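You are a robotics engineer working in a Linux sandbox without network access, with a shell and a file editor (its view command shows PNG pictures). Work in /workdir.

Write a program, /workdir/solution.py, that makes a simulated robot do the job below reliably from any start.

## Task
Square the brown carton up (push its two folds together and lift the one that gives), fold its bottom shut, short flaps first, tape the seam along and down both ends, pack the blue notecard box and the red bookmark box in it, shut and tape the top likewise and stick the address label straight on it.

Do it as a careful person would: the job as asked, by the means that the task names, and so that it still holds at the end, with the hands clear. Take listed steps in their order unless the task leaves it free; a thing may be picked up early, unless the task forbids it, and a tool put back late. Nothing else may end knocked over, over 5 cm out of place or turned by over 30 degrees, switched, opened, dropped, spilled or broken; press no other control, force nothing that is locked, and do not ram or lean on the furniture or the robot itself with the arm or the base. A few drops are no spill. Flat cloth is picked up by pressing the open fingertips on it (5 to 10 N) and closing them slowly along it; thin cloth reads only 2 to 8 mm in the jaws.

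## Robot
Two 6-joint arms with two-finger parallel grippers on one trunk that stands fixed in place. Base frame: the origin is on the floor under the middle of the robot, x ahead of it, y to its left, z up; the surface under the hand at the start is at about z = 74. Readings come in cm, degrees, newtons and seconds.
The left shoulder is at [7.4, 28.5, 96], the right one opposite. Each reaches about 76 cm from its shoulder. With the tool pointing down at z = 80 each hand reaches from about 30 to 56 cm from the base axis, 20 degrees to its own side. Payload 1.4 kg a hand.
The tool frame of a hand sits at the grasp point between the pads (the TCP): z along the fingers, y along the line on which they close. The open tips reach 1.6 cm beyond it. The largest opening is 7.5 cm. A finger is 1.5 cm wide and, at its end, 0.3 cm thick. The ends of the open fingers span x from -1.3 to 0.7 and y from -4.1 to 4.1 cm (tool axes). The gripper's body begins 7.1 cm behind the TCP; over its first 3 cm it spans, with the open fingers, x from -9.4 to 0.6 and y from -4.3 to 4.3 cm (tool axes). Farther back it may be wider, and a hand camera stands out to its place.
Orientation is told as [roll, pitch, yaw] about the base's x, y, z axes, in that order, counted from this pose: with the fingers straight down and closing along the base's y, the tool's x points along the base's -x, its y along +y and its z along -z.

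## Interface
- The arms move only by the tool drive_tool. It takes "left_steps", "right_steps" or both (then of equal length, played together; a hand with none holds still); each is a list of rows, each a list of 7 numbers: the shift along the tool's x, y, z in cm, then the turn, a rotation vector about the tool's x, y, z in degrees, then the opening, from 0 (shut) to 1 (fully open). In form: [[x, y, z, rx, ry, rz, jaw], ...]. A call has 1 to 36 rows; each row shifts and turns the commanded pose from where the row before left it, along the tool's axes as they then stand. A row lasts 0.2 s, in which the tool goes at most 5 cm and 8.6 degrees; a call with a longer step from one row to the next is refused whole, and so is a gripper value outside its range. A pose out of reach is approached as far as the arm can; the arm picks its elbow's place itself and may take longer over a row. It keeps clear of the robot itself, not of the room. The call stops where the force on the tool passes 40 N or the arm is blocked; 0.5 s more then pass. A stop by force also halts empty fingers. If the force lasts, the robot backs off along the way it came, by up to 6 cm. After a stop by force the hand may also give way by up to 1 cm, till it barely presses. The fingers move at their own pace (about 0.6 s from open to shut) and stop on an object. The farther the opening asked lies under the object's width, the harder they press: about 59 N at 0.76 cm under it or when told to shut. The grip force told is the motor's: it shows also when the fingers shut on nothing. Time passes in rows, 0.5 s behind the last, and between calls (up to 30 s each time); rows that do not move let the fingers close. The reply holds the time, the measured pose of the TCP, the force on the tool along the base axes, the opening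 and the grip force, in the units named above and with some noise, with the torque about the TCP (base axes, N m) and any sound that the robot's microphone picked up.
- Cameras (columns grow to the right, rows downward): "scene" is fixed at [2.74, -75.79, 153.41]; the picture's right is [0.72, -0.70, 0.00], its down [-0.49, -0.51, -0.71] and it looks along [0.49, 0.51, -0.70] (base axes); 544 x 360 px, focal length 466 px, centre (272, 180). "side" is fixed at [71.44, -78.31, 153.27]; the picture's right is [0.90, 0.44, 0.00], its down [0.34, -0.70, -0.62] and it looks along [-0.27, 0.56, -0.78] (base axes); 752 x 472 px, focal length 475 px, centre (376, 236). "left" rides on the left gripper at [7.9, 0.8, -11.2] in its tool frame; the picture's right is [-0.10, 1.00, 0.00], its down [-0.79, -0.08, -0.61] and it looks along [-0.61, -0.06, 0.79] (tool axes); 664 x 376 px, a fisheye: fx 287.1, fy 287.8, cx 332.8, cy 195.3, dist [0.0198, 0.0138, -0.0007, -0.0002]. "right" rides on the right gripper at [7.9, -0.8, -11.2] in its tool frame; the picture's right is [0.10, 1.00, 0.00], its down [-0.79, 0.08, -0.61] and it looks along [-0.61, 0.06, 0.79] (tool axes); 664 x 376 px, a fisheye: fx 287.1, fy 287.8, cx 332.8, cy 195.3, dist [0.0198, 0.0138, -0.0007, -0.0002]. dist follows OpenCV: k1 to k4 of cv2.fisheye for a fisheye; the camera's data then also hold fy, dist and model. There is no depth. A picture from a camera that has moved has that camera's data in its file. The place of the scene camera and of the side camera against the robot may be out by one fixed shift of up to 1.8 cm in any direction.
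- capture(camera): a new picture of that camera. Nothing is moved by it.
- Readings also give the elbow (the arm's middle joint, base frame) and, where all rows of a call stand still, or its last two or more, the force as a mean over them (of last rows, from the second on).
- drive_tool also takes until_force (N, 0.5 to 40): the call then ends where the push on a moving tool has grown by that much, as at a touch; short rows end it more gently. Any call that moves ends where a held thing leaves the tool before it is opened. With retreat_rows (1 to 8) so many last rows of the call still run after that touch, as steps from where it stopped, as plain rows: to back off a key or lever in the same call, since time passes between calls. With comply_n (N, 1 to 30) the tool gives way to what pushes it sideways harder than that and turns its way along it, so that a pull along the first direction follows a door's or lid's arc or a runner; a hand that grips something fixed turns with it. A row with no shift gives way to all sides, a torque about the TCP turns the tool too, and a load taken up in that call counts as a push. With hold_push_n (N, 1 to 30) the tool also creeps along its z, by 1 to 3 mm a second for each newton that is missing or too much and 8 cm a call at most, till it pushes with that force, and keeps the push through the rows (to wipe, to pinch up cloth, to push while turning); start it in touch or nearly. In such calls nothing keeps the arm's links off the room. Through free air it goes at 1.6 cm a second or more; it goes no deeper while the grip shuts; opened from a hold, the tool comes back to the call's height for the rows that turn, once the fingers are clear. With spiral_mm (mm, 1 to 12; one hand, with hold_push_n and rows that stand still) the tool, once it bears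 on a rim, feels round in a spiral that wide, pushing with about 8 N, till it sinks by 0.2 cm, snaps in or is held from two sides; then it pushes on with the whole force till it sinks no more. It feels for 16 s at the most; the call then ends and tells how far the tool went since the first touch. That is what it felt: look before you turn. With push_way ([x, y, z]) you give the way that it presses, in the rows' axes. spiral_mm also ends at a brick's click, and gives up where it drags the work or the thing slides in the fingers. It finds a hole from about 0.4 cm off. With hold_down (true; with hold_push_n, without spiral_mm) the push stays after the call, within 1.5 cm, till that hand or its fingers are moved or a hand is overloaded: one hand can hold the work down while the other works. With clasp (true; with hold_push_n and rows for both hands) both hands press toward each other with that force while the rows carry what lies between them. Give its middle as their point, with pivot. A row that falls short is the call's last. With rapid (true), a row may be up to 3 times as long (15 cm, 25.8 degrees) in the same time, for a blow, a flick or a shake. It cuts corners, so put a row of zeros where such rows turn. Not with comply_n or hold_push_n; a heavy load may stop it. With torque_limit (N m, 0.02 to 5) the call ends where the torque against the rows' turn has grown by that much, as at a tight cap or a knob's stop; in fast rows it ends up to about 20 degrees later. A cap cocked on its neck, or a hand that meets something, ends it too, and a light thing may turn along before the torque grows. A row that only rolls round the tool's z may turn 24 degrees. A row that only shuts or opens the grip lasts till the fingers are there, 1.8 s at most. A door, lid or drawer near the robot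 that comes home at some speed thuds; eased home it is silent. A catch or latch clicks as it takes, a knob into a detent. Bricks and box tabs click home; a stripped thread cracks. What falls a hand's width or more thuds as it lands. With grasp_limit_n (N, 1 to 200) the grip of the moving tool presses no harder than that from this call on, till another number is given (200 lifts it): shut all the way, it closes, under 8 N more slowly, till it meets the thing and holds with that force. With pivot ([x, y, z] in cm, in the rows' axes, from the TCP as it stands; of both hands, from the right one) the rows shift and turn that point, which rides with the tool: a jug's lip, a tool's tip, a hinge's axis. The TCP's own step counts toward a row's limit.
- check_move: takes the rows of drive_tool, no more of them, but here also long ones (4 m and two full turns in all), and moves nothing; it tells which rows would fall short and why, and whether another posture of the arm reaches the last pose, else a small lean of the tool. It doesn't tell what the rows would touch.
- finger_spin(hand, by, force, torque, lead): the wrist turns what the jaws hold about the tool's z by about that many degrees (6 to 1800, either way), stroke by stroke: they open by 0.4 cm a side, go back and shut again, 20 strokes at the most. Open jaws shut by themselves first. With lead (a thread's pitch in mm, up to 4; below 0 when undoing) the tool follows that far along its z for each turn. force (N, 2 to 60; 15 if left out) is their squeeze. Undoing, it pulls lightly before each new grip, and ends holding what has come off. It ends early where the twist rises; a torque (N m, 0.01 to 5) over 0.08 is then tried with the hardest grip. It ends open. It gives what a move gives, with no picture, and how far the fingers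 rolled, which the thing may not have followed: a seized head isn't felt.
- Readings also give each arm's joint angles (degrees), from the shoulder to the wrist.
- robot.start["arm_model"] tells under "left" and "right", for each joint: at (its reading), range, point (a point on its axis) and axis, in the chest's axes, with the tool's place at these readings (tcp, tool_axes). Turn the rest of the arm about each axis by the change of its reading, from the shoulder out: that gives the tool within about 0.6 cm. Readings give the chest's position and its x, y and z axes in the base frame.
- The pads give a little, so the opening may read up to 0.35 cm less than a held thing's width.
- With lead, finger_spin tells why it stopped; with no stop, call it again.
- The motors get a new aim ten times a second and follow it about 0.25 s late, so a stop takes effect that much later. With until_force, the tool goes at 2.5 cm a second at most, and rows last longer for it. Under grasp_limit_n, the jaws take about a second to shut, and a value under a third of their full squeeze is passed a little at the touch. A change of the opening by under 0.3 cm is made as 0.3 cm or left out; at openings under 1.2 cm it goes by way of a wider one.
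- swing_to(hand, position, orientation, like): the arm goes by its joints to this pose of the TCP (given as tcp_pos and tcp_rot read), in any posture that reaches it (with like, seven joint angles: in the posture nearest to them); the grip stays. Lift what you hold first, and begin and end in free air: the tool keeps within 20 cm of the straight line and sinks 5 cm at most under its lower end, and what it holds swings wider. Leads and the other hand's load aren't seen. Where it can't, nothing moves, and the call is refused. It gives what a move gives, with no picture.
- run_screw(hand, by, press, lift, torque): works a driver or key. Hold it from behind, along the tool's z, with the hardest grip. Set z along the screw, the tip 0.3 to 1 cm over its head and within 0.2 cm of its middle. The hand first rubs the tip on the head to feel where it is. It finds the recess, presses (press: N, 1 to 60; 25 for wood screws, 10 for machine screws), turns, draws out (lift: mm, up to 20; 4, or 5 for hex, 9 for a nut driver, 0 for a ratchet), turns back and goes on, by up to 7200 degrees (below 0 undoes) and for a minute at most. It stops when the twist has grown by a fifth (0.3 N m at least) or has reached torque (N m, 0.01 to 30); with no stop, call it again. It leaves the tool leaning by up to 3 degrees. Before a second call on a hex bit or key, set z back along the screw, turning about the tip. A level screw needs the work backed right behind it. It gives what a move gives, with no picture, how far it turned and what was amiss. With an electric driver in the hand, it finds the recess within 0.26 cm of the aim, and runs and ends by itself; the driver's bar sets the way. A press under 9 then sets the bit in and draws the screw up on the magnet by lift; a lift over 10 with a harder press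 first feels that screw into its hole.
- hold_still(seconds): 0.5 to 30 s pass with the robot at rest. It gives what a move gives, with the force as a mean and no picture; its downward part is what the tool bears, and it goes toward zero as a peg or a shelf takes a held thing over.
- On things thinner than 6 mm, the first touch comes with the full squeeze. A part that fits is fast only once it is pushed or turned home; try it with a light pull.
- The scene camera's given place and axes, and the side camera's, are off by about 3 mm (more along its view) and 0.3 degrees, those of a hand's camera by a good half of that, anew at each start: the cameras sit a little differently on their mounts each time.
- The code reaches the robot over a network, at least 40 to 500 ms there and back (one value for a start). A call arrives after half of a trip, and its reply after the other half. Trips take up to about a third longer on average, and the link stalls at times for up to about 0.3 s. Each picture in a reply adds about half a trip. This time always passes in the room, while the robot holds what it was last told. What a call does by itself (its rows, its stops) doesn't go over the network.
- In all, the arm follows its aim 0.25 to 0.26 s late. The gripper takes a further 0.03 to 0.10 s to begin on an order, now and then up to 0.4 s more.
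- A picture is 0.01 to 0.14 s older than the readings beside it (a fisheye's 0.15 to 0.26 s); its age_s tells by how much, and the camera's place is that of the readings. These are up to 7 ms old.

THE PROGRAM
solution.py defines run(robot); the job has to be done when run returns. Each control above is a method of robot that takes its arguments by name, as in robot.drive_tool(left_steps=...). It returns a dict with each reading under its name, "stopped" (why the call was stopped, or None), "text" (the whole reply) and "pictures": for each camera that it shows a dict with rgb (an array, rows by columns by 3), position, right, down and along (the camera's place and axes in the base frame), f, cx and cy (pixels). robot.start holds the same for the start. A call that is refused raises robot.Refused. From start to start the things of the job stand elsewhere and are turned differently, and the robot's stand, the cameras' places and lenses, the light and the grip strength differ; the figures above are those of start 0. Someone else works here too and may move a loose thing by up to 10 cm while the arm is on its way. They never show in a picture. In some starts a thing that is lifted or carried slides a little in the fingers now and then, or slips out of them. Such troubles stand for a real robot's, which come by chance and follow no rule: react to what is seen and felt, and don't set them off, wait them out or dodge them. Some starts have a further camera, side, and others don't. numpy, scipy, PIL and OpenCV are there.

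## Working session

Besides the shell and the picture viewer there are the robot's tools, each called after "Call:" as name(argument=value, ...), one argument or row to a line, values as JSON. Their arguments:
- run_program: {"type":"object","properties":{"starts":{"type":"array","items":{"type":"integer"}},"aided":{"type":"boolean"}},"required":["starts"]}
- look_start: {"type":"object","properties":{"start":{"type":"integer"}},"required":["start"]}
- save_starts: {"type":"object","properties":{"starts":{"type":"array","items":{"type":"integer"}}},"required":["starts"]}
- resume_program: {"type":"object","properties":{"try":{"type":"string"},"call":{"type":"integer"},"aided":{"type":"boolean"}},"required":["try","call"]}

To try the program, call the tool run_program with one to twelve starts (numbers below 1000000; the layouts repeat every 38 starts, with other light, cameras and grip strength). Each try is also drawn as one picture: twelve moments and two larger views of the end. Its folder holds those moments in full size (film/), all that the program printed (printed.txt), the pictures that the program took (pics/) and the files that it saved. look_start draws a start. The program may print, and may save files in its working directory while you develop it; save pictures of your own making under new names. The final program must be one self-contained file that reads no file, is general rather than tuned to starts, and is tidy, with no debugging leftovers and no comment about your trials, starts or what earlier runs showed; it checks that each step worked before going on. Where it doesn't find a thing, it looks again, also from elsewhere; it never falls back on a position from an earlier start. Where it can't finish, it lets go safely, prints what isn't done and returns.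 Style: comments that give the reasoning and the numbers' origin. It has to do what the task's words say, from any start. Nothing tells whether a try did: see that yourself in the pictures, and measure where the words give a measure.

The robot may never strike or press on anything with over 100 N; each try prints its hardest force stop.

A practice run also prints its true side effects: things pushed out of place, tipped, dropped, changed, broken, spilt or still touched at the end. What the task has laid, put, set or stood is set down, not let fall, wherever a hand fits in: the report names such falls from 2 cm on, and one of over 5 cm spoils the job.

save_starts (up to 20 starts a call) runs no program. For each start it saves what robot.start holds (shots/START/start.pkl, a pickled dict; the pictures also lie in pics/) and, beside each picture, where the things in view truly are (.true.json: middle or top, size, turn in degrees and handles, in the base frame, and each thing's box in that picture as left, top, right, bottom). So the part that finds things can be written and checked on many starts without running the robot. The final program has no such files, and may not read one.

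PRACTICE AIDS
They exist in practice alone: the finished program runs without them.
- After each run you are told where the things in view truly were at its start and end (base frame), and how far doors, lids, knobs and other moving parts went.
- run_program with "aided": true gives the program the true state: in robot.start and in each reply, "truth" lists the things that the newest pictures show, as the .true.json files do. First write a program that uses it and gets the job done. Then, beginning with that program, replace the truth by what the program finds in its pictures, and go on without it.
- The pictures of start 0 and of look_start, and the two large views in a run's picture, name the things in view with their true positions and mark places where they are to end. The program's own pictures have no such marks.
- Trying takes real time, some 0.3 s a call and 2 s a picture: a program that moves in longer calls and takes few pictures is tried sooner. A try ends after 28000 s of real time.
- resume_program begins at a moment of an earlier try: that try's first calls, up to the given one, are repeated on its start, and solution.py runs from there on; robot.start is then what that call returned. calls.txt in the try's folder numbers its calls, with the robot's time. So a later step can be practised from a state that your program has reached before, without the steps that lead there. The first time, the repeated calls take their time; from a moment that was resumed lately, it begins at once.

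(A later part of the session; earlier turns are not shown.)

Call:
run_program(
  starts=[38,45,51,67,40,42,44,47,49,53],
  aided=true,
)

```text
start 38: the program ran to its end; ended at 1617 s after 764 calls; force stops 0; side effects: none; picture: runs/098_start38/film.png
truly, at the start (base frame, cm): brown carton middle [43.9, -27.5, 74.2], turned -121.0 degrees; blue notecard box middle [33.1, -6.1, 75.6], turned -93.0 degrees; brown carton inside top [40.3, -25.3, 81.6], turned -121.0 degrees; red bookmark box middle [37.6, 1.2, 75.3], turned -94.0 degrees; address label middle [51.3, -4.9, 81.5], turned -54.0 degrees; brown carton back bottom flap middle [29.1, -35.5, 75.1], turned to 0.0 degrees (shut 90.0, open 0.0); brown carton front bottom flap middle [36.6, -23.1, 74.2], turned to 0.0 degrees (shut 90.0, open 0.0); brown carton left bottom flap middle [38.6, -20.5, 74.8], turned to 0.0 degrees (shut 90.0, open 0.0); brown carton right bottom flap middle [27.7, -38.4, 74.4], turned to -0.0 degrees (shut 90.0, open 0.0); brown carton back wall middle [36.4, -39.9, 75.1], turned to 178.0 degrees (shut 90.0, open 0.0); brown carton left wall middle [45.6, -24.7, 74.8], turned to 2.0 degrees (shut 90.0, open 0.0); brown carton right wall middle [34.7, -42.7, 74.4], turned to 2.0 degrees (shut 90.0, open 0.0); brown carton back top flap middle [43.7, -44.3, 75.1], turned to 0.0 degrees (shut 90.0, open 0.0); brown carton front top flap middle [51.2, -31.9, 74.2], turned to 0.0 degrees (shut 90.0, open 0.0); label feeder middle [54.1, -2.9, 77.7], turned -54.0 degrees; brown carton left top flap middle [52.5, -28.9, 74.8], turned to 0.0 degrees (shut 90.0, open 0.0)
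truly, at the end (base frame, cm): brown carton middle [47.8, -22.8, 79.0], turned -64.0 degrees; address label middle [37.4, -27.0, 84.0], turned -154.0 degrees; brown carton back wall middle [34.6, -29.5, 79.0], turned to 91.7 degrees (shut 90.0, open 0.0); brown carton back top flap middle [37.9, -27.9, 83.8], turned to 90.3 degrees (shut 90.0, open 0.0); brown carton right top flap middle [44.1, -32.5, 83.4], turned to 89.9 degrees (shut 90.0, open 0.0); brown carton left top flap middle [38.3, -19.8, 83.4], turned to 89.9 degrees (shut 90.0, open 0.0); brown carton right wall middle [45.8, -35.8, 79.0], turned to 88.3 degrees (shut 90.0, open 0.0); brown carton front top flap middle [44.5, -24.3, 83.8], turned to 90.2 degrees (shut 90.0, open 0.0); brown carton left wall middle [36.6, -16.5, 79.0], turned to 88.3 degrees (shut 90.0, open 0.0); teal stream sample card middle [45.1, 58.2, 75.7], turned -89.0 degrees; red tape gun middle [44.8, -62.8, 76.9], turned 10.0 degrees
truly, parts that move: brown carton back bottom flap turns from 90 (shut) to 0 (open) degrees: 0 at the start, -27.9 to 90.3 on the way, 90 at the end; brown carton front bottom flap turns from 90 (shut) to 0 (open) degrees: 0 at the start, -0.8 to 90.3 on the way, 90 at the end; brown carton left bottom flap turns from 90 (shut) to 0 (open) degrees: 0 at the start, -29.4 to 141.4 on the way, 89.7 at the end; brown carton right bottom flap turns from 90 (shut) to 0 (open) degrees: -0 at the start, -0.1 to 147.1 on the way, 89.7 at the end; brown carton back wall turns from 90 (shut) to 0 (open) degrees: 178 at the start, 79.8 to 178 on the way, 91.7 at the end; brown carton left wall turns from 90 (shut) to 0 (open) degrees: 2 at the start, 2 to 100.2 on the way, 88.3 at the end; brown carton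 right wall turns from 90 (shut) to 0 (open) degrees: 2 at the start, 2 to 100.2 on the way, 88.3 at the end; brown carton back top flap turns from 90 (shut) to 0 (open) degrees: 0 at the start, -0.7 to 90.3 on the way, 90.3 at the end

start 45: the program ran to its end; ended at 869 s after 357 calls; force stops 2, the hardest at 43 N; side effects: none; picture: runs/098_start45/film.png
truly, at the start (base frame, cm): blue notecard box middle [34.1, 3.3, 75.6], turned 108.0 degrees; brown carton inside top [34.6, -18.4, 81.6], turned -97.0 degrees; red bookmark box middle [28.4, 18.2, 75.3], turned 76.0 degrees; address label middle [49.5, 5.8, 81.5], turned -63.0 degrees; brown carton left bottom flap middle [31.1, -14.7, 74.8], turned to 0.0 degrees (shut 90.0, open 0.0); brown carton front bottom flap middle [30.3, -17.8, 74.2], turned to 0.0 degrees (shut 90.0, open 0.0); brown carton left wall middle [39.2, -15.6, 74.8], turned to 2.0 degrees (shut 90.0, open 0.0); brown carton back bottom flap middle [28.6, -32.2, 75.1], turned to 0.0 degrees (shut 90.0, open 0.0); label feeder middle [52.6, 7.4, 77.7], turned -63.0 degrees; brown carton back wall middle [37.0, -33.3, 75.1], turned to 178.0 degrees (shut 90.0, open 0.0); brown carton right bottom flap middle [28.6, -35.5, 74.4], turned to -0.0 degrees (shut 90.0, open 0.0); brown carton left top flap middle [47.2, -16.6, 74.8], turned to 0.0 degrees (shut 90.0, open 0.0); brown carton front top flap middle [47.2, -19.9, 74.2], turned to 0.0 degrees (shut 90.0, open 0.0); brown carton right wall middle [36.6, -36.5, 74.4], turned to 2.0 degrees (shut 90.0, open 0.0); brown carton back top flap middle [45.5, -34.3, 75.1], turned to 0.0 degrees (shut 90.0, open 0.0); red tape gun middle [39.5, -52.6, 76.9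], turned 10.0 degrees
truly, at the end (base frame, cm): brown carton middle [33.4, -22.3, 86.1], turned -51.0 degrees; blue notecard box middle [41.9, 27.4, 75.6], turned 96.0 degrees; brown carton inside top [39.1, -17.6, 90.4], turned -51.0 degrees; red bookmark box middle [28.4, 18.2, 75.3], turned 76.0 degrees; address label middle [49.5, 5.8, 81.5], turned -63.0 degrees; brown carton front bottom flap middle [35.7, -20.4, 93.2], turned to 53.1 degrees (shut 90.0, open 0.0); brown carton front top flap middle [33.4, -22.3, 77.6], turned to 0.2 degrees (shut 90.0, open 0.0); brown carton right bottom flap middle [43.7, -23.1, 90.7], turned to 88.2 degrees (shut 90.0, open 0.0); brown carton left bottom flap middle [34.8, -12.3, 90.7], turned to 88.2 degrees (shut 90.0, open 0.0); brown carton right wall middle [46.0, -26.0, 86.1], turned to 88.5 degrees (shut 90.0, open 0.0); brown carton left wall middle [32.5, -9.4, 86.1], turned to 88.5 degrees (shut 90.0, open 0.0); brown carton back bottom flap middle [42.8, -15.0, 93.2], turned to 53.1 degrees (shut 90.0, open 0.0); brown carton right top flap middle [46.0, -26.0, 78.0], turned to 0.1 degrees (shut 90.0, open 0.0); brown carton left top flap middle [32.5, -9.4, 78.0], turned to 0.5 degrees (shut 90.0, open 0.0); brown carton back wall middle [45.1, -13.2, 86.1], turned to 91.5 degrees (shut 90.0, open 0.0); teal stream sample card middle [40.1, 68.2, 75.7], turned -89.0 degrees
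truly, parts that move: brown carton left bottom flap turns from 90 (shut) to 0 (open) degrees: 0 at the start, -18.5 to 145.3 on the way, 88.2 at the end; brown carton front bottom flap turns from 90 (shut) to 0 (open) degrees: 0 at the start, -0.7 to 90.3 on the way, 53.1 at the end; brown carton left wall turns from 90 (shut) to 0 (open) degrees: 2 at the start, 2 to 101.3 on the way, 88.5 at the end; brown carton back bottom flap turns from 90 (shut) to 0 (open) degrees: 0 at the start, -30.2 to 90.3 on the way, 53.1 at the end; brown carton back wall turns from 90 (shut) to 0 (open) degrees: 178 at the start, 78.7 to 178 on the way, 91.5 at the end; brown carton right bottom flap turns from 90 (shut) to 0 (open) degrees: -0 at the start, -1.1 to 145 on the way, 88.2 at the end; brown carton left top flap turns from 90 (shut) to 0 (open) degrees: 0 at the start, 0 to 1.2 on the way, 0.5 at the end; brown carton front top flap turns from 90 (shut) to 0 (open) degrees: 0 at the start, 0 to 2.8 on the way, 0.2 at the end

start 51: the program ran to its end; ended at 2434 s after 1182 calls; force stops 3, the hardest at 43 N; side effects: none; picture: runs/098_start51/film.png
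truly, at the start (base frame, cm): brown carton middle [49.6, -25.5, 74.2], turned -103.0 degrees; blue notecard box middle [39.2, -6.0, 75.6], turned 32.0 degrees; brown carton inside top [45.5, -24.5, 81.6], turned -103.0 degrees; red bookmark box middle [41.3, 10.0, 75.3], turned -18.0 degrees; address label middle [51.9, -1.0, 81.5], turned -85.0 degrees; brown carton front bottom flap middle [41.3, -23.5, 74.2], turned to 0.0 degrees (shut 90.0, open 0.0); brown carton left bottom flap middle [42.4, -20.5, 74.8], turned to 0.0 degrees (shut 90.0, open 0.0); teal stream sample card middle [45.1, 58.2, 75.7], turned -89.0 degrees; brown carton back bottom flap middle [38.0, -37.6, 75.1], turned to 0.0 degrees (shut 90.0, open 0.0); brown carton right bottom flap middle [37.6, -40.9, 74.4], turned to -0.0 degrees (shut 90.0, open 0.0); brown carton left wall middle [50.4, -22.3, 74.8], turned to 2.0 degrees (shut 90.0, open 0.0); brown carton back wall middle [46.3, -39.6, 75.1], turned to 178.0 degrees (shut 90.0, open 0.0); pink blossom sample card middle [45.1, 66.0, 75.7], turned -90.0 degrees; brown carton right wall middle [45.5, -42.8, 74.4], turned to 2.0 degrees (shut 90.0, open 0.0); brown carton left top flap middle [58.3, -24.2, 74.8], turned to 0.0 degrees (shut 90.0, open 0.0); brown carton front top flap middle [57.9, -27.4, 74.2], turned to 0.0 degrees (shut 90.0, open 0.0)
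truly, at the end (base frame, cm): brown carton middle [44.8, -23.1, 79.0], turned -72.0 degrees; address label middle [33.7, -25.4, 84.0], turned -161.0 degrees; brown carton back wall middle [30.9, -28.3, 79.0], turned to 92.2 degrees (shut 90.0, open 0.0); brown carton back top flap middle [34.4, -27.1, 83.8], turned to 90.3 degrees (shut 90.0, open 0.0); brown carton right top flap middle [39.9, -32.4, 83.4], turned to 90.0 degrees (shut 90.0, open 0.0); brown carton right wall middle [41.2, -35.8, 79.0], turned to 87.8 degrees (shut 90.0, open 0.0); brown carton left top flap middle [35.8, -19.0, 83.4], turned to 90.0 degrees (shut 90.0, open 0.0); brown carton front top flap middle [41.3, -24.3, 83.8], turned to 90.2 degrees (shut 90.0, open 0.0); brown carton left wall middle [34.5, -15.6, 79.0], turned to 87.8 degrees (shut 90.0, open 0.0); teal stream sample card middle [45.1, 58.2, 75.7], turned -89.0 degrees; red tape gun middle [44.8, -63.0, 76.9], turned 10.0 degrees
truly, parts that move: brown carton front bottom flap turns from 90 (shut) to 0 (open) degrees: 0 at the start, -0.7 to 90.3 on the way, 90 at the end; brown carton left bottom flap turns from 90 (shut) to 0 (open) degrees: 0 at the start, -18.6 to 141.1 on the way, 89.7 at the end; brown carton back bottom flap turns from 90 (shut) to 0 (open) degrees: 0 at the start, -25.7 to 90.3 on the way, 90 at the end; brown carton right bottom flap turns from 90 (shut) to 0 (open) degrees: -0 at the start, -0 to 145.4 on the way, 89.7 at the end; brown carton left wall turns from 90 (shut) to 0 (open) degrees: 2 at the start, 2 to 95 on the way, 87.8 at the end; brown carton back wall turns from 90 (shut) to 0 (open) degrees: 178 at the start, 85 to 178 on the way, 92.2 at the end; brown carton right wall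 turns from 90 (shut) to 0 (open) degrees: 2 at the start, 2 to 95 on the way, 87.8 at the end; brown carton left top flap turns from 90 (shut) to 0 (open) degrees: 0 at the start, -18.2 to 143 on the way, 90 at the end

start 67: the program ran to its end; ended at 1744 s after 895 calls; force stops 0; side effects: none; picture: runs/098_start67/film.png
truly, at the start (base frame, cm): brown carton middle [34.0, -19.5, 74.2], turned -90.0 degrees; blue notecard box middle [28.1, 1.2, 75.6], turned -135.0 degrees; brown carton inside top [29.8, -19.6, 81.6], turned -90.0 degrees; red bookmark box middle [32.0, 21.6, 75.3], turned -118.0 degrees; address label middle [51.2, -4.7, 81.5], turned -60.0 degrees; brown carton back wall middle [34.1, -34.0, 75.1], turned to 178.0 degrees (shut 90.0, open 0.0); brown carton back bottom flap middle [25.6, -34.1, 75.1], turned to 0.0 degrees (shut 90.0, open 0.0); brown carton right wall middle [34.1, -37.3, 74.4], turned to 2.0 degrees (shut 90.0, open 0.0); brown carton left wall middle [34.0, -16.3, 74.8], turned to 2.0 degrees (shut 90.0, open 0.0); brown carton front bottom flap middle [25.5, -19.6, 74.2], turned to 0.0 degrees (shut 90.0, open 0.0); brown carton back top flap middle [42.6, -33.9, 75.1], turned to 0.0 degrees (shut 90.0, open 0.0); brown carton right bottom flap middle [26.0, -37.3, 74.4], turned to -0.0 degrees (shut 90.0, open 0.0); brown carton left bottom flap middle [25.9, -16.3, 74.8], turned to 0.0 degrees (shut 90.0, open 0.0); label feeder middle [54.2, -2.9, 77.7], turned -60.0 degrees; brown carton front top flap middle [42.5, -19.5, 74.2], turned to 0.0 degrees (shut 90.0, open 0.0); brown carton right top flap middle [42.2, -37.2, 74.4], turned to -0.0 degrees (shut 90.0, open 0.0)
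truly, at the end (base frame, cm): brown carton middle [48.7, -22.9, 79.0], turned -66.0 degrees; address label middle [38.4, -26.9, 84.0], turned -155.0 degrees; brown carton back wall middle [35.3, -29.4, 79.0], turned to 91.6 degrees (shut 90.0, open 0.0); brown carton back top flap middle [38.6, -27.9, 83.8], turned to 90.3 degrees (shut 90.0, open 0.0); brown carton right top flap middle [44.8, -32.6, 83.4], turned to 89.9 degrees (shut 90.0, open 0.0); brown carton left top flap middle [39.2, -19.8, 83.4], turned to 89.9 degrees (shut 90.0, open 0.0); brown carton back bottom flap middle [38.6, -27.9, 74.2], turned to 90.0 degrees (shut 90.0, open 0.0); brown carton right wall middle [46.4, -35.9, 79.0], turned to 88.4 degrees (shut 90.0, open 0.0); brown carton front top flap middle [45.3, -24.5, 83.8], turned to 90.2 degrees (shut 90.0, open 0.0); red tape gun middle [39.5, -57.6, 76.9], turned 10.0 degrees; brown carton left wall middle [37.5, -16.4, 79.0], turned to 88.4 degrees (shut 90.0, open 0.0); teal stream sample card middle [40.1, 63.2, 75.7], turned -89.0 degrees
truly, parts that move: brown carton back wall turns from 90 (shut) to 0 (open) degrees: 178 at the start, 77.9 to 178 on the way, 91.6 at the end; brown carton back bottom flap turns from 90 (shut) to 0 (open) degrees: 0 at the start, -24.9 to 90.3 on the way, 90 at the end; brown carton right wall turns from 90 (shut) to 0 (open) degrees: 2 at the start, 2 to 102.1 on the way, 88.4 at the end; brown carton left wall turns from 90 (shut) to 0 (open) degrees: 2 at the start, 2 to 102.1 on the way, 88.4 at the end; brown carton front bottom flap turns from 90 (shut) to 0 (open) degrees: 0 at the start, -0.7 to 90.3 on the way, 90 at the end; brown carton back top flap turns from 90 (shut) to 0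 (open) degrees: 0 at the start, -0.3 to 90.3 on the way, 90.3 at the end; brown carton right bottom flap turns from 90 (shut) to 0 (open) degrees: -0 at the start, -0.8 to 145.6 on the way, 89.7 at the end; brown carton left bottom flap turns from 90 (shut) to 0 (open) degrees: 0 at the start, -18.2 to 145.4 on the way, 89.7 at the end

start 40: the program ran to its end; ended at 1687 s after 830 calls; force stops 1, the hardest at 40 N; side effects: none; picture: runs/098_start40/film.png
truly, at the start (base frame, cm): brown carton middle [41.3, -8.2, 74.2], turned -99.0 degrees; blue notecard box middle [36.7, 18.8, 75.6], turned -68.0 degrees; brown carton inside top [37.1, -7.6, 81.6], turned -99.0 degrees; red bookmark box middle [45.1, 33.5, 75.3], turned -93.0 degrees; address label middle [57.6, 18.1, 81.5], turned -97.0 degrees; brown carton left bottom flap middle [33.8, -3.8, 74.8], turned to 0.0 degrees (shut 90.0, open 0.0); brown carton front bottom flap middle [32.9, -6.9, 74.2], turned to 0.0 degrees (shut 90.0, open 0.0); brown carton left wall middle [41.8, -5.0, 74.8], turned to 2.0 degrees (shut 90.0, open 0.0); brown carton back bottom flap middle [30.7, -21.3, 75.1], turned to 0.0 degrees (shut 90.0, open 0.0); brown carton back wall middle [39.1, -22.6, 75.1], turned to 178.0 degrees (shut 90.0, open 0.0); brown carton left top flap middle [49.8, -6.2, 74.8], turned to 0.0 degrees (shut 90.0, open 0.0); brown carton front top flap middle [49.7, -9.5, 74.2], turned to 0.0 degrees (shut 90.0, open 0.0); brown carton back top flap middle [47.5, -23.8, 75.1], turned to 0.0 degrees (shut 90.0, open 0.0); label feeder middle [61.1, 17.6, 77.7], turned -97.0 degrees; red tape gun middle [44.5, -42.6, 76.9], turned 10.0 degrees
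truly, at the end (base frame, cm): brown carton middle [48.5, -12.8, 79.0], turned -50.0 degrees; address label middle [39.5, -19.3, 84.0], turned -141.0 degrees; brown carton back wall middle [37.3, -22.7, 79.0], turned to 91.7 degrees (shut 90.0, open 0.0); brown carton back top flap middle [40.2, -20.3, 83.8], turned to 90.3 degrees (shut 90.0, open 0.0); red tape gun middle [44.5, -42.5, 76.9], turned 11.0 degrees; brown carton right top flap middle [47.3, -23.2, 83.4], turned to 89.9 degrees (shut 90.0, open 0.0); brown carton back bottom flap middle [40.2, -20.3, 74.2], turned to 90.0 degrees (shut 90.0, open 0.0); brown carton left top flap middle [38.5, -12.3, 83.4], turned to 89.9 degrees (shut 90.0, open 0.0); brown carton right wall middle [49.8, -25.9, 79.0], turned to 88.3 degrees (shut 90.0, open 0.0); brown carton left wall middle [36.1, -9.6, 79.0], turned to 88.3 degrees (shut 90.0, open 0.0); brown carton front top flap middle [45.7, -15.2, 83.8], turned to 90.2 degrees (shut 90.0, open 0.0)
truly, parts that move: brown carton left bottom flap turns from 90 (shut) to 0 (open) degrees: 0 at the start, -18.7 to 142.6 on the way, 89.7 at the end; brown carton front bottom flap turns from 90 (shut) to 0 (open) degrees: 0 at the start, -0.9 to 90.3 on the way, 90 at the end; brown carton left wall turns from 90 (shut) to 0 (open) degrees: 2 at the start, 2 to 102.4 on the way, 88.3 at the end; brown carton back bottom flap turns from 90 (shut) to 0 (open) degrees: 0 at the start, -11.2 to 90.3 on the way, 90 at the end; brown carton back wall turns from 90 (shut) to 0 (open) degrees: 178 at the start, 77.6 to 178 on the way, 91.7 at the end; brown carton left top flap turns from 90 (shut) to 0 (open) degrees: 0 at the start, -18 to 142.7 on the way, 89.9 at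 the end; brown carton front top flap turns from 90 (shut) to 0 (open) degrees: 0 at the start, -14.6 to 90.3 on the way, 90.2 at the end; brown carton back top flap turns from 90 (shut) to 0 (open) degrees: 0 at the start, -0.9 to 90.3 on the way, 90.3 at the end

start 42: the program ran to its end; ended at 260 s after 136 calls; force stops 0; side effects: none; picture: runs/098_start42/film.png
truly, at the start (base frame, cm): brown carton middle [47.7, -6.7, 74.2], turned -112.0 degrees; blue notecard box middle [42.9, 15.6, 75.6], turned -149.0 degrees; brown carton inside top [43.8, -5.2, 81.6], turned -112.0 degrees; red bookmark box middle [44.7, 31.0, 75.3], turned 113.0 degrees; address label middle [54.5, 13.6, 81.5], turned -62.0 degrees; brown carton back bottom flap middle [34.4, -17.0, 75.1], turned to 0.0 degrees (shut 90.0, open 0.0); brown carton right bottom flap middle [33.6, -20.2, 74.4], turned to -0.0 degrees (shut 90.0, open 0.0); brown carton front bottom flap middle [39.8, -3.6, 74.2], turned to 0.0 degrees (shut 90.0, open 0.0); brown carton back wall middle [42.3, -20.2, 75.1], turned to 178.0 degrees (shut 90.0, open 0.0); brown carton left bottom flap middle [41.4, -0.7, 74.8], turned to 0.0 degrees (shut 90.0, open 0.0); brown carton right wall middle [41.1, -23.2, 74.4], turned to 2.0 degrees (shut 90.0, open 0.0); brown carton left wall middle [49.0, -3.7, 74.8], turned to 2.0 degrees (shut 90.0, open 0.0); brown carton back top flap middle [50.2, -23.4, 75.1], turned to 0.0 degrees (shut 90.0, open 0.0); brown carton right top flap middle [48.6, -26.2, 74.4], turned to -0.0 degrees (shut 90.0, open 0.0); brown carton front top flap middle [55.6, -9.9, 74.2], turned to 0.0 degrees (shut 90.0, open 0.0); brown carton left top flap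 middle [56.5, -6.8, 74.8], turned to 0.0 degrees (shut 90.0, open 0.0)
truly, at the end (base frame, cm): brown carton middle [47.7, -6.7, 74.2], turned -112.0 degrees; blue notecard box middle [44.9, 16.9, 75.6], turned -148.0 degrees; brown carton inside top [43.8, -5.2, 81.6], turned -112.0 degrees; red bookmark box middle [44.7, 31.0, 75.3], turned 113.0 degrees; address label middle [54.5, 13.6, 81.5], turned -62.0 degrees; red tape gun middle [38.2, -55.3, 76.9], turned 29.0 degrees; brown carton right bottom flap middle [33.6, -20.2, 74.4], turned to -0.0 degrees (shut 90.0, open 0.0); brown carton back bottom flap middle [34.4, -17.0, 75.1], turned to 0.0 degrees (shut 90.0, open 0.0); brown carton right wall middle [41.1, -23.2, 74.4], turned to 2.0 degrees (shut 90.0, open 0.0); brown carton back wall middle [42.3, -20.2, 75.1], turned to 178.0 degrees (shut 90.0, open 0.0); brown carton right top flap middle [48.6, -26.2, 74.4], turned to -0.0 degrees (shut 90.0, open 0.0)
truly, parts that move: brown carton back bottom flap turns from 90 (shut) to 0 (open) degrees: 0 at the start, 0 to 0 on the way, 0 at the end; brown carton right bottom flap turns from 90 (shut) to 0 (open) degrees: -0 at the start, -0 to -0 on the way, -0 at the end; brown carton front bottom flap turns from 90 (shut) to 0 (open) degrees: 0 at the start, 0 to 0 on the way, 0 at the end; brown carton back wall turns from 90 (shut) to 0 (open) degrees: 178 at the start, 178 to 178 on the way, 178 at the end; brown carton left bottom flap turns from 90 (shut) to 0 (open) degrees: 0 at the start, 0 to 0 on the way, 0 at the end; brown carton right wall turns from 90 (shut) to 0 (open) degrees: 2 at the start, 2 to 2 on the way, 2 at the end; brown carton left wall turns from 90 (shut) to 0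 (open) degrees: 2 at the start, 2 to 2 on the way, 2 at the end; brown carton back top flap turns from 90 (shut) to 0 (open) degrees: 0 at the start, 0 to 0 on the way, 0 at the end

start 44: the program ran to its end; ended at 1329 s after 665 calls; force stops 0; side effects: none; picture: runs/098_start44/film.png
truly, at the start (base frame, cm): brown carton middle [48.1, -11.2, 74.2], turned -89.0 degrees; blue notecard box middle [36.7, 5.5, 75.6], turned 6.0 degrees; brown carton inside top [43.9, -11.3, 81.6], turned -89.0 degrees; red bookmark box middle [50.5, 25.3, 75.3], turned -172.0 degrees; address label middle [62.1, 9.9, 81.5], turned -101.0 degrees; brown carton left bottom flap middle [39.9, -8.2, 74.8], turned to 0.0 degrees (shut 90.0, open 0.0); brown carton front bottom flap middle [39.6, -11.4, 74.2], turned to 0.0 degrees (shut 90.0, open 0.0); brown carton back bottom flap middle [39.9, -25.9, 75.1], turned to 0.0 degrees (shut 90.0, open 0.0); brown carton left wall middle [48.0, -8.0, 74.8], turned to 2.0 degrees (shut 90.0, open 0.0); brown carton right bottom flap middle [40.4, -29.2, 74.4], turned to -0.0 degrees (shut 90.0, open 0.0); brown carton back wall middle [48.4, -25.7, 75.1], turned to 178.0 degrees (shut 90.0, open 0.0); brown carton right wall middle [48.5, -29.0, 74.4], turned to 2.0 degrees (shut 90.0, open 0.0); brown carton left top flap middle [56.1, -7.8, 74.8], turned to 0.0 degrees (shut 90.0, open 0.0); brown carton front top flap middle [56.6, -11.0, 74.2], turned to 0.0 degrees (shut 90.0, open 0.0); brown carton back top flap middle [56.9, -25.5, 75.1], turned to 0.0 degrees (shut 90.0, open 0.0); label feeder middle [65.5, 9.2, 77.7], turned -101.0 degrees
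truly, at the end (base frame, cm): brown carton middle [49.3, -7.9, 79.0], turned -45.0 degrees; address label middle [41.2, -15.2, 84.0], turned -135.0 degrees; brown carton back wall middle [39.1, -18.8, 79.0], turned to 91.8 degrees (shut 90.0, open 0.0); brown carton back top flap middle [41.7, -16.1, 83.8], turned to 90.3 degrees (shut 90.0, open 0.0); red tape gun middle [49.4, -47.6, 76.9], turned 10.0 degrees; brown carton left top flap middle [39.3, -8.3, 83.4], turned to 90.0 degrees (shut 90.0, open 0.0); brown carton back bottom flap middle [41.7, -16.1, 74.2], turned to 90.0 degrees (shut 90.0, open 0.0); brown carton right top flap middle [49.1, -18.3, 83.4], turned to 90.0 degrees (shut 90.0, open 0.0); brown carton left wall middle [36.6, -5.8, 79.0], turned to 88.2 degrees (shut 90.0, open 0.0)
truly, parts that move: brown carton left bottom flap turns from 90 (shut) to 0 (open) degrees: 0 at the start, -18.1 to 142.1 on the way, 89.7 at the end; brown carton front bottom flap turns from 90 (shut) to 0 (open) degrees: 0 at the start, -0.8 to 90.3 on the way, 90 at the end; brown carton back bottom flap turns from 90 (shut) to 0 (open) degrees: 0 at the start, -26 to 90.3 on the way, 90 at the end; brown carton left wall turns from 90 (shut) to 0 (open) degrees: 2 at the start, 2 to 101 on the way, 88.2 at the end; brown carton right bottom flap turns from 90 (shut) to 0 (open) degrees: -0 at the start, -1.1 to 145.1 on the way, 89.7 at the end; brown carton back wall turns from 90 (shut) to 0 (open) degrees: 178 at the start, 79 to 178 on the way, 91.8 at the end; brown carton right wall turns from 90 (shut) to 0 (open) degrees: 2 at the start, 2 to 101 on the way, 88.2 at the end; brown carton left top flap turns from 90 (shut) to 0 (open) degrees: 0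 at the start, -8.2 to 141.7 on the way, 90 at the end

start 47: the program ran to its end; ended at 1625 s after 670 calls; force stops 0; side effects: none; picture: runs/098_start47/film.png
truly, at the start (base frame, cm): brown carton middle [46.6, -9.8, 74.2], turned -90.0 degrees; blue notecard box middle [46.1, 7.4, 75.6], turned 20.0 degrees; brown carton inside top [42.4, -9.8, 81.6], turned -90.0 degrees; red bookmark box middle [54.1, 25.9, 75.3], turned -74.0 degrees; address label middle [56.7, 14.0, 81.5], turned -90.0 degrees; brown carton left bottom flap middle [38.5, -6.5, 74.8], turned to 0.0 degrees (shut 90.0, open 0.0); brown carton front bottom flap middle [38.1, -9.8, 74.2], turned to 0.0 degrees (shut 90.0, open 0.0); brown carton back bottom flap middle [38.1, -24.2, 75.1], turned to 0.0 degrees (shut 90.0, open 0.0); brown carton left wall middle [46.6, -6.5, 74.8], turned to 2.0 degrees (shut 90.0, open 0.0); brown carton right bottom flap middle [38.5, -27.5, 74.4], turned to -0.0 degrees (shut 90.0, open 0.0); brown carton back wall middle [46.6, -24.2, 75.1], turned to 178.0 degrees (shut 90.0, open 0.0); brown carton right wall middle [46.6, -27.5, 74.4], turned to 2.0 degrees (shut 90.0, open 0.0); brown carton left top flap middle [54.7, -6.5, 74.8], turned to 0.0 degrees (shut 90.0, open 0.0); label feeder middle [60.2, 14.0, 77.7], turned -90.0 degrees; brown carton front top flap middle [55.1, -9.8, 74.2], turned to 0.0 degrees (shut 90.0, open 0.0); brown carton back top flap middle [55.1, -24.2, 75.1], turned to 0.0 degrees (shut 90.0, open 0.0)
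truly, at the end (base frame, cm): brown carton middle [50.1, -12.5, 79.0], turned -50.0 degrees; blue notecard box middle [42.1, -20.2, 76.3], turned 39.0 degrees; brown carton inside top [44.5, -17.2, 74.8], turned -50.0 degrees; red bookmark box middle [47.4, -15.9, 76.0], turned -140.0 degrees; address label middle [41.4, -19.0, 84.0], turned -140.0 degrees; brown carton back wall middle [39.0, -22.4, 79.0], turned to 91.9 degrees (shut 90.0, open 0.0); brown carton back top flap middle [41.9, -20.0, 83.8], turned to 90.3 degrees (shut 90.0, open 0.0); brown carton left top flap middle [40.2, -12.0, 83.4], turned to 89.9 degrees (shut 90.0, open 0.0); brown carton right top flap middle [49.0, -22.9, 83.4], turned to 89.9 degrees (shut 90.0, open 0.0); brown carton back bottom flap middle [41.9, -20.0, 74.2], turned to 90.0 degrees (shut 90.0, open 0.0); brown carton left wall middle [37.7, -9.2, 79.0], turned to 88.1 degrees (shut 90.0, open 0.0); red tape gun middle [49.9, -47.5, 76.9], turned 10.0 degrees; brown carton right wall middle [51.4, -25.6, 79.0], turned to 88.1 degrees (shut 90.0, open 0.0); brown carton front top flap middle [47.3, -14.8, 83.8], turned to 90.2 degrees (shut 90.0, open 0.0); brown carton left bottom flap middle [40.2, -12.0, 74.5], turned to 89.7 degrees (shut 90.0, open 0.0)
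truly, parts that move: brown carton left bottom flap turns from 90 (shut) to 0 (open) degrees: 0 at the start, -18.5 to 142 on the way, 89.7 at the end; brown carton front bottom flap turns from 90 (shut) to 0 (open) degrees: 0 at the start, -0.7 to 90.3 on the way, 90 at the end; brown carton back bottom flap turns from 90 (shut) to 0 (open) degrees: 0 at the start, -26.1 to 90.3 on the way, 90 at the end; brown carton left wall turns from 90 (shut) to 0 (open) degrees: 2 at the start, 2 to 100.6 on the way, 88.1 at the end; brown carton right bottom flap turns from 90 (shut) to 0 (open) degrees: -0 at the start, -0.3 to 145.5 on the way, 89.7 at the end; brown carton back wall turns from 90 (shut) to 0 (open) degrees: 178 at the start, 79.4 to 178 on the way, 91.9 at the end; brown carton right wall turns from 90 (shut) to 0 (open) degrees: 2 at the start, 2 to 100.6 on the way, 88.1 at the end; brown carton left top flap turns from 90 (shut) to 0 (open) degrees: 0 at the start, -18.3 to 143.2 on the way, 89.9 at the end

start 49: the program ran to its end; ended at 1060 s after 543 calls; force stops 0; side effects: order carton is still touched; picture: runs/098_start49/film.png
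truly, at the start (base frame, cm): brown carton middle [47.6, -9.9, 74.2], turned -76.0 degrees; blue notecard box middle [46.8, 6.8, 75.6], turned 94.0 degrees; brown carton inside top [43.5, -11.0, 81.6], turned -76.0 degrees; red bookmark box middle [48.9, 16.4, 75.3], turned 67.0 degrees; address label middle [60.9, 9.0, 81.5], turned -76.0 degrees; brown carton left bottom flap middle [38.9, -8.8, 74.8], turned to 0.0 degrees (shut 90.0, open 0.0); brown carton front bottom flap middle [39.3, -12.0, 74.2], turned to 0.0 degrees (shut 90.0, open 0.0); brown carton back bottom flap middle [42.8, -26.1, 75.1], turned to 0.0 degrees (shut 90.0, open 0.0); brown carton left wall middle [46.8, -6.8, 74.8], turned to 2.0 degrees (shut 90.0, open 0.0); brown carton back wall middle [51.1, -24.0, 75.1], turned to 178.0 degrees (shut 90.0, open 0.0); brown carton left top flap middle [54.7, -4.8, 74.8], turned to 0.0 degrees (shut 90.0, open 0.0); brown carton front top flap middle [55.8, -7.9, 74.2], turned to 0.0 degrees (shut 90.0, open 0.0); brown carton back top flap middle [59.4, -21.9, 75.1], turned to 0.0 degrees (shut 90.0, open 0.0); label feeder middle [64.3, 9.8, 77.7], turned -76.0 degrees
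truly, at the end (base frame, cm): brown carton middle [16.7, 22.1, 83.3], turned -90.0 degrees; blue notecard box middle [39.5, 23.2, 75.6], turned 126.0 degrees; brown carton inside top [23.0, 22.1, 89.1], turned -90.0 degrees; red bookmark box middle [48.9, 16.4, 75.3], turned 67.0 degrees; address label middle [60.9, 9.0, 81.5], turned -76.0 degrees; brown carton left bottom flap middle [22.8, 28.7, 89.2], turned to 89.8 degrees (shut 90.0, open 0.0); brown carton left wall middle [24.0, 32.4, 84.9], turned to 87.3 degrees (shut 90.0, open 0.0); brown carton front bottom flap middle [19.2, 22.1, 88.8], turned to 90.0 degrees (shut 90.0, open 0.0); brown carton back bottom flap middle [26.5, 21.4, 90.5], turned to 90.1 degrees (shut 90.0, open 0.0); brown carton left top flap middle [25.8, 31.9, 77.1], turned to 8.3 degrees (shut 90.0, open 0.0); brown carton back wall middle [31.2, 21.4, 86.7], turned to 92.7 degrees (shut 90.0, open 0.0); brown carton right bottom flap middle [23.1, 14.7, 89.3], turned to 89.8 degrees (shut 90.0, open 0.0); brown carton front top flap middle [18.6, 22.0, 75.0], turned to -1.3 degrees (shut 90.0, open 0.0); brown carton back top flap middle [33.1, 21.4, 78.4], turned to 0.6 degrees (shut 90.0, open 0.0); brown carton right wall middle [24.0, 11.0, 85.0], turned to 87.3 degrees (shut 90.0, open 0.0); brown carton right top flap middle [25.8, 11.0, 77.1], turned to -0.7 degrees (shut 90.0, open 0.0)
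truly, parts that move: brown carton left bottom flap turns from 90 (shut) to 0 (open) degrees: 0 at the start, -18.8 to 144.9 on the way, 89.8 at the end; brown carton front bottom flap turns from 90 (shut) to 0 (open) degrees: 0 at the start, -0.5 to 90.3 on the way, 90 at the end; brown carton back bottom flap turns from 90 (shut) to 0 (open) degrees: 0 at the start, -25.2 to 90.3 on the way, 90.1 at the end; brown carton left wall turns from 90 (shut) to 0 (open) degrees: 2 at the start, 2 to 100.2 on the way, 87.3 at the end; brown carton back wall turns from 90 (shut) to 0 (open) degrees: 178 at the start, 79.8 to 178 on the way, 92.7 at the end; brown carton left top flap turns from 90 (shut) to 0 (open) degrees: 0 at the start, -1.5 to 19.4 on the way, 8.3 at the end; brown carton front top flap turns from 90 (shut) to 0 (open) degrees: 0 at the start, -1.8 to 3.8 on the way, -1.3 at the end; brown carton back top flap turns from 90 (shut) to 0 (open) degrees: 0 at the start, -2.3 to 1.9 on the way, 0.6 at the end

start 53: the program ran to its end; ended at 1547 s after 731 calls; force stops 0; side effects: order label is still touched; picture: runs/098_start53/film.png
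truly, at the start (base frame, cm): brown carton middle [46.9, -9.4, 74.2], turned -108.0 degrees; blue notecard box middle [39.8, 10.3, 75.6], turned 64.0 degrees; brown carton inside top [42.9, -8.1, 81.6], turned -108.0 degrees; red bookmark box middle [42.5, 29.8, 75.3], turned -73.0 degrees; address label middle [58.2, 17.7, 81.5], turned -97.0 degrees; brown carton back bottom flap middle [34.3, -20.6, 75.1], turned to 0.0 degrees (shut 90.0, open 0.0); brown carton front bottom flap middle [38.8, -6.8, 74.2], turned to 0.0 degrees (shut 90.0, open 0.0); brown carton left bottom flap middle [40.2, -3.8, 74.8], turned to 0.0 degrees (shut 90.0, open 0.0); brown carton right bottom flap middle [33.7, -23.8, 74.4], turned to -0.0 degrees (shut 90.0, open 0.0); brown carton back wall middle [42.4, -23.2, 75.1], turned to 178.0 degrees (shut 90.0, open 0.0); label feeder middle [61.7, 17.3, 77.7], turned -97.0 degrees; brown carton left wall middle [47.9, -6.3, 74.8], turned to 2.0 degrees (shut 90.0, open 0.0); brown carton right wall middle [41.4, -26.3, 74.4], turned to 2.0 degrees (shut 90.0, open 0.0); brown carton back top flap middle [50.5, -25.8, 75.1], turned to 0.0 degrees (shut 90.0, open 0.0); brown carton left top flap middle [55.6, -8.8, 74.8], turned to 0.0 degrees (shut 90.0, open 0.0); brown carton front top flap middle [55.0, -12.0, 74.2], turned to 0.0 degrees (shut 90.0, open 0.0)
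truly, at the end (base frame, cm): brown carton middle [50.6, -12.7, 79.0], turned -50.0 degrees; blue notecard box middle [42.8, -20.6, 76.3], turned 38.0 degrees; brown carton inside top [44.9, -17.5, 74.8], turned -50.0 degrees; address label middle [12.9, 38.7, 91.0], turned 47.0 degrees; brown carton back wall middle [39.5, -22.6, 79.0], turned to 91.7 degrees (shut 90.0, open 0.0); brown carton back top flap middle [42.4, -20.2, 83.8], turned to 90.3 degrees (shut 90.0, open 0.0); red tape gun middle [43.5, -58.1, 76.9], turned 30.0 degrees; brown carton left top flap middle [40.6, -12.2, 83.4], turned to 90.0 degrees (shut 90.0, open 0.0); brown carton back bottom flap middle [42.4, -20.2, 74.2], turned to 90.0 degrees (shut 90.0, open 0.0); brown carton right top flap middle [49.5, -23.0, 83.4], turned to 90.0 degrees (shut 90.0, open 0.0); brown carton left wall middle [38.2, -9.5, 79.0], turned to 88.3 degrees (shut 90.0, open 0.0); brown carton front top flap middle [47.8, -15.0, 83.8], turned to 90.3 degrees (shut 90.0, open 0.0); brown carton right wall middle [52.0, -25.8, 79.0], turned to 88.3 degrees (shut 90.0, open 0.0); brown carton left bottom flap middle [40.6, -12.2, 74.5], turned to 89.7 degrees (shut 90.0, open 0.0); brown carton right bottom flap middle [49.5, -23.0, 74.5], turned to 89.7 degrees (shut 90.0, open 0.0)
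truly, parts that move: brown carton back bottom flap turns from 90 (shut) to 0 (open) degrees: 0 at the start, -11.6 to 90.3 on the way, 90 at the end; brown carton front bottom flap turns from 90 (shut) to 0 (open) degrees: 0 at the start, -0.8 to 90.3 on the way, 90 at the end; brown carton left bottom flap turns from 90 (shut) to 0 (open) degrees: 0 at the start, -18.3 to 144 on the way, 89.7 at the end; brown carton right bottom flap turns from 90 (shut) to 0 (open) degrees: -0 at the start, -1.1 to 145.8 on the way, 89.7 at the end; brown carton back wall turns from 90 (shut) to 0 (open) degrees: 178 at the start, 78.4 to 178 on the way, 91.7 at the end; brown carton left wall turns from 90 (shut) to 0 (open) degrees: 2 at the start, 2 to 101.6 on the way, 88.3 at the end; brown carton right wall turns from 90 (shut) to 0 (open) degrees: 2 at the start, 2 to 101.6 on the way, 88.3 at the end; brown carton back top flap turns from 90 (shut) to 0 (open) degrees: 0 at the start, 0 to 90.3 on the way, 90.3 at the end
```

```bash
cd /workdir; ./lg 98:38 98:45 98:42 | cut -c1-170
```

```text
--- 098_start38
offset [0.2 0 0]
 =0@56 =1@56 =2@92
 #114 SHORT left hand out of reach, approached as far as the arm can row 18 (row 18: the arm would meet the robot's body; short by 0.4 cm and 0 degrees)
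 #115 SHORT left hand out of reach, approached as far as the arm can row 1 (row 1: the arm would meet the robot's body; short by 0.6 cm and 0 degrees)
 #142 seen [32.7 -19.4 81.2] hd87 c78 [0 0 0 0] m0.95 | [32.3 -19.5 81.5] hd87 sh78
 =3@142
 #154 seen [38.5 -23.6 81.2] hd93 c77 [0 0 0 0] m0.99 | [38.4 -23.7 81.5] hd92 sh77
 #172 seen [38.8 -22.5 86.2] hd117 c109 [0 0 0 0] m0.99 | [38.8 -22.7 86.1] hd116 sh70 B:-0,-0,0,-8 T:-0,-0,1,1
 =4@172
 #217 seen [38.4 -22.3 86.2] hd118 c91 [84 93 -1 -7] m0.98 | [38.4 -22.4 86.1] hd118 sh89 B:79,80,-1,-6 T:-0,-0,0,1
 =5@217
 #249 seen [37.4 -21.1 86.2] hd117 c93 [86 86 45 45] m0.95 | [37.5 -21.3 86.1] hd116 sh88 B:88,88,47,46 T:-0,-0,1,1
 =6@249
 #337 seen [37.5 -21.0 86.2] hd117 c93 [90 90 90 90] m1.00 | [37.6 -21.1 86.1] hd117 sh88 T:-0,-0,1,2
 =7@346
 #360 seen [38.7 -21.8 86.2] hd96 c93 [90 90 90 90] m1.00 | [38.7 -21.9 86.1] hd96 sh88 T:-0,-0,1,1
 #377 seen [41.5 -21.5 81.2] hd96 c93 [90 90 90 90] m0.92 | [41.3 -21.7 81.6] hd96 sh88 T:-0,-0,1,1
 =8@377
 #395 seen [34.1 -5.9 79.0] hd100 c88 [0 0 0 0] m0.99 | [34.0 -6.1 79.0] hd99 sh88 T:-0,-0,-3,1
 =9@395 =10@416 =11@437
 #482 seen [42.8 -20.5 79.0] hd127 c88 [88 92 -1 -1] m0.93 | [42.8 -20.6 79.0] hd127 sh88 T:78,78,-0,2
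 =12@482
 #513 seen [42.4 -20 79.0] hd127 c89 [80 85 46 47] m0.94 | [42.4 -20.1 79.0] hd126 sh88 T:88,88,47,48
 =13@513
 #582 seen [42.5 -19.9 79.0] hd126 c89 [90 90 90 90] m1.00 | [42.5 -20 79.0] hd126 sh88 T:90,90,90,90
 #661 seen [43.5 -20.9 79.0] hd126 c89 [90 90 90 90] m1.00 | [43.5 -21.0 79.0] hd125 sh88 T:90,90,90,90
 =14@670
 #691 seen [41.4 -26.1 79.0] hd116 c89 [90 90 90 90] m1.00 | [41.4 -26.1 79.0] hd115 sh88 T:90,90,90,90
 =15@709 =16@725 =17@743
 #752 seen [41.4 -26.0 79.0] hd116 c89 [90 90 90 90] m0.99 | [41.4 -26.1 79.0] hd115 sh88 T:90,90,90,90
 =18@758
> label [0.9 3.8 5.0] turn0.5 tilt0 z[83.9, 84.0]
--- 098_start45
offset [-1.1 -0.1 0]
 =0@56 =1@74 =2@92
 #128 seen [36.3 -11.7 81.2] hd109 c78 [0 0 0 0] m0.99 | [36.2 -11.5 81.5] hd108 sh79 T:1,-0,0,0
 =3@128
 #133 STOP stopped in row 4 (left hand): the force on the tool passed its limit at 43 N (the readings are from after the stop); the commanded pose is now the measured one
 #134 STOP stopped in row 3 (left hand): the force on the tool passed its limit at 40 N (the readings are from after the stop); the commanded pose is now the measured one
 #143 seen [37.3 -12.6 81.2] hd109 c79 [0 0 0 0] m0.99 | [37.3 -12.7 81.5] hd109 sh77 T:1,-0,0,0
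 #161 seen [40.5 -18.8 86.2] hd129 c109 [0 0 0 0] m0.98 | [40.5 -18.8 86.1] hd129 sh70 B:-0,-0,0,-8 T:0,-0,2,0
 =4@161
 #205 seen [39.8 -18.9 86.2] hd130 c93 [ 89 88 -1 -10] m0.96 | [39.7 -18.7 86.1] hd129 sh87 B:80,80,-1,-6 T:0,-0,0,1
 =5@205
 #235 seen [38.7 -18.8 86.2] hd128 c92 [85 88 48 46] m0.94 | [38.6 -18.7 86.1] hd128 sh88 B:88,88,48,47 T:0,-0,1,1
 =6@235
 #264 STOP stopped in row 7 (right hand): the held thing left the tool; the commanded pose is now the measured one
Trying again: stopped in row 7 (right hand): the held thing left the tool; the commanded pose is now the measured one
 #265 STOP stopped in row 1 (right hand): the held thing left the tool; the commanded pose is now the measured one
 #282 seen [38.2 -17.8 86.2] hd128 c92 [90 90 90 90] m0.98 | [38.2 -17.8 86.1] hd129 sh88 B:88,88,53,53 T:0,0,0,2
Trying again: there is no room to move the tape gun
Trying again: there is no room to move the tape gun
Not done 7 taping the bottom: there is no room to move the tape gun #351
> label [11.8 -22.8 -4.6] turn77.9 tilt0 z[81.4, 81.6]
--- 098_start42
no side camera
offset [0.7 0.4 0]
 =0@55 =1@71
Trying again: the left hand has missed the blue notecard box
Trying again: the blue notecard box has been moved
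Trying again: the blue notecard box has been moved
Not done 2 making room: the blue notecard box has been moved #130
> label [28.7 1.4 6.9] turn-39.9 tilt0 z[81.4, 81.6]
```

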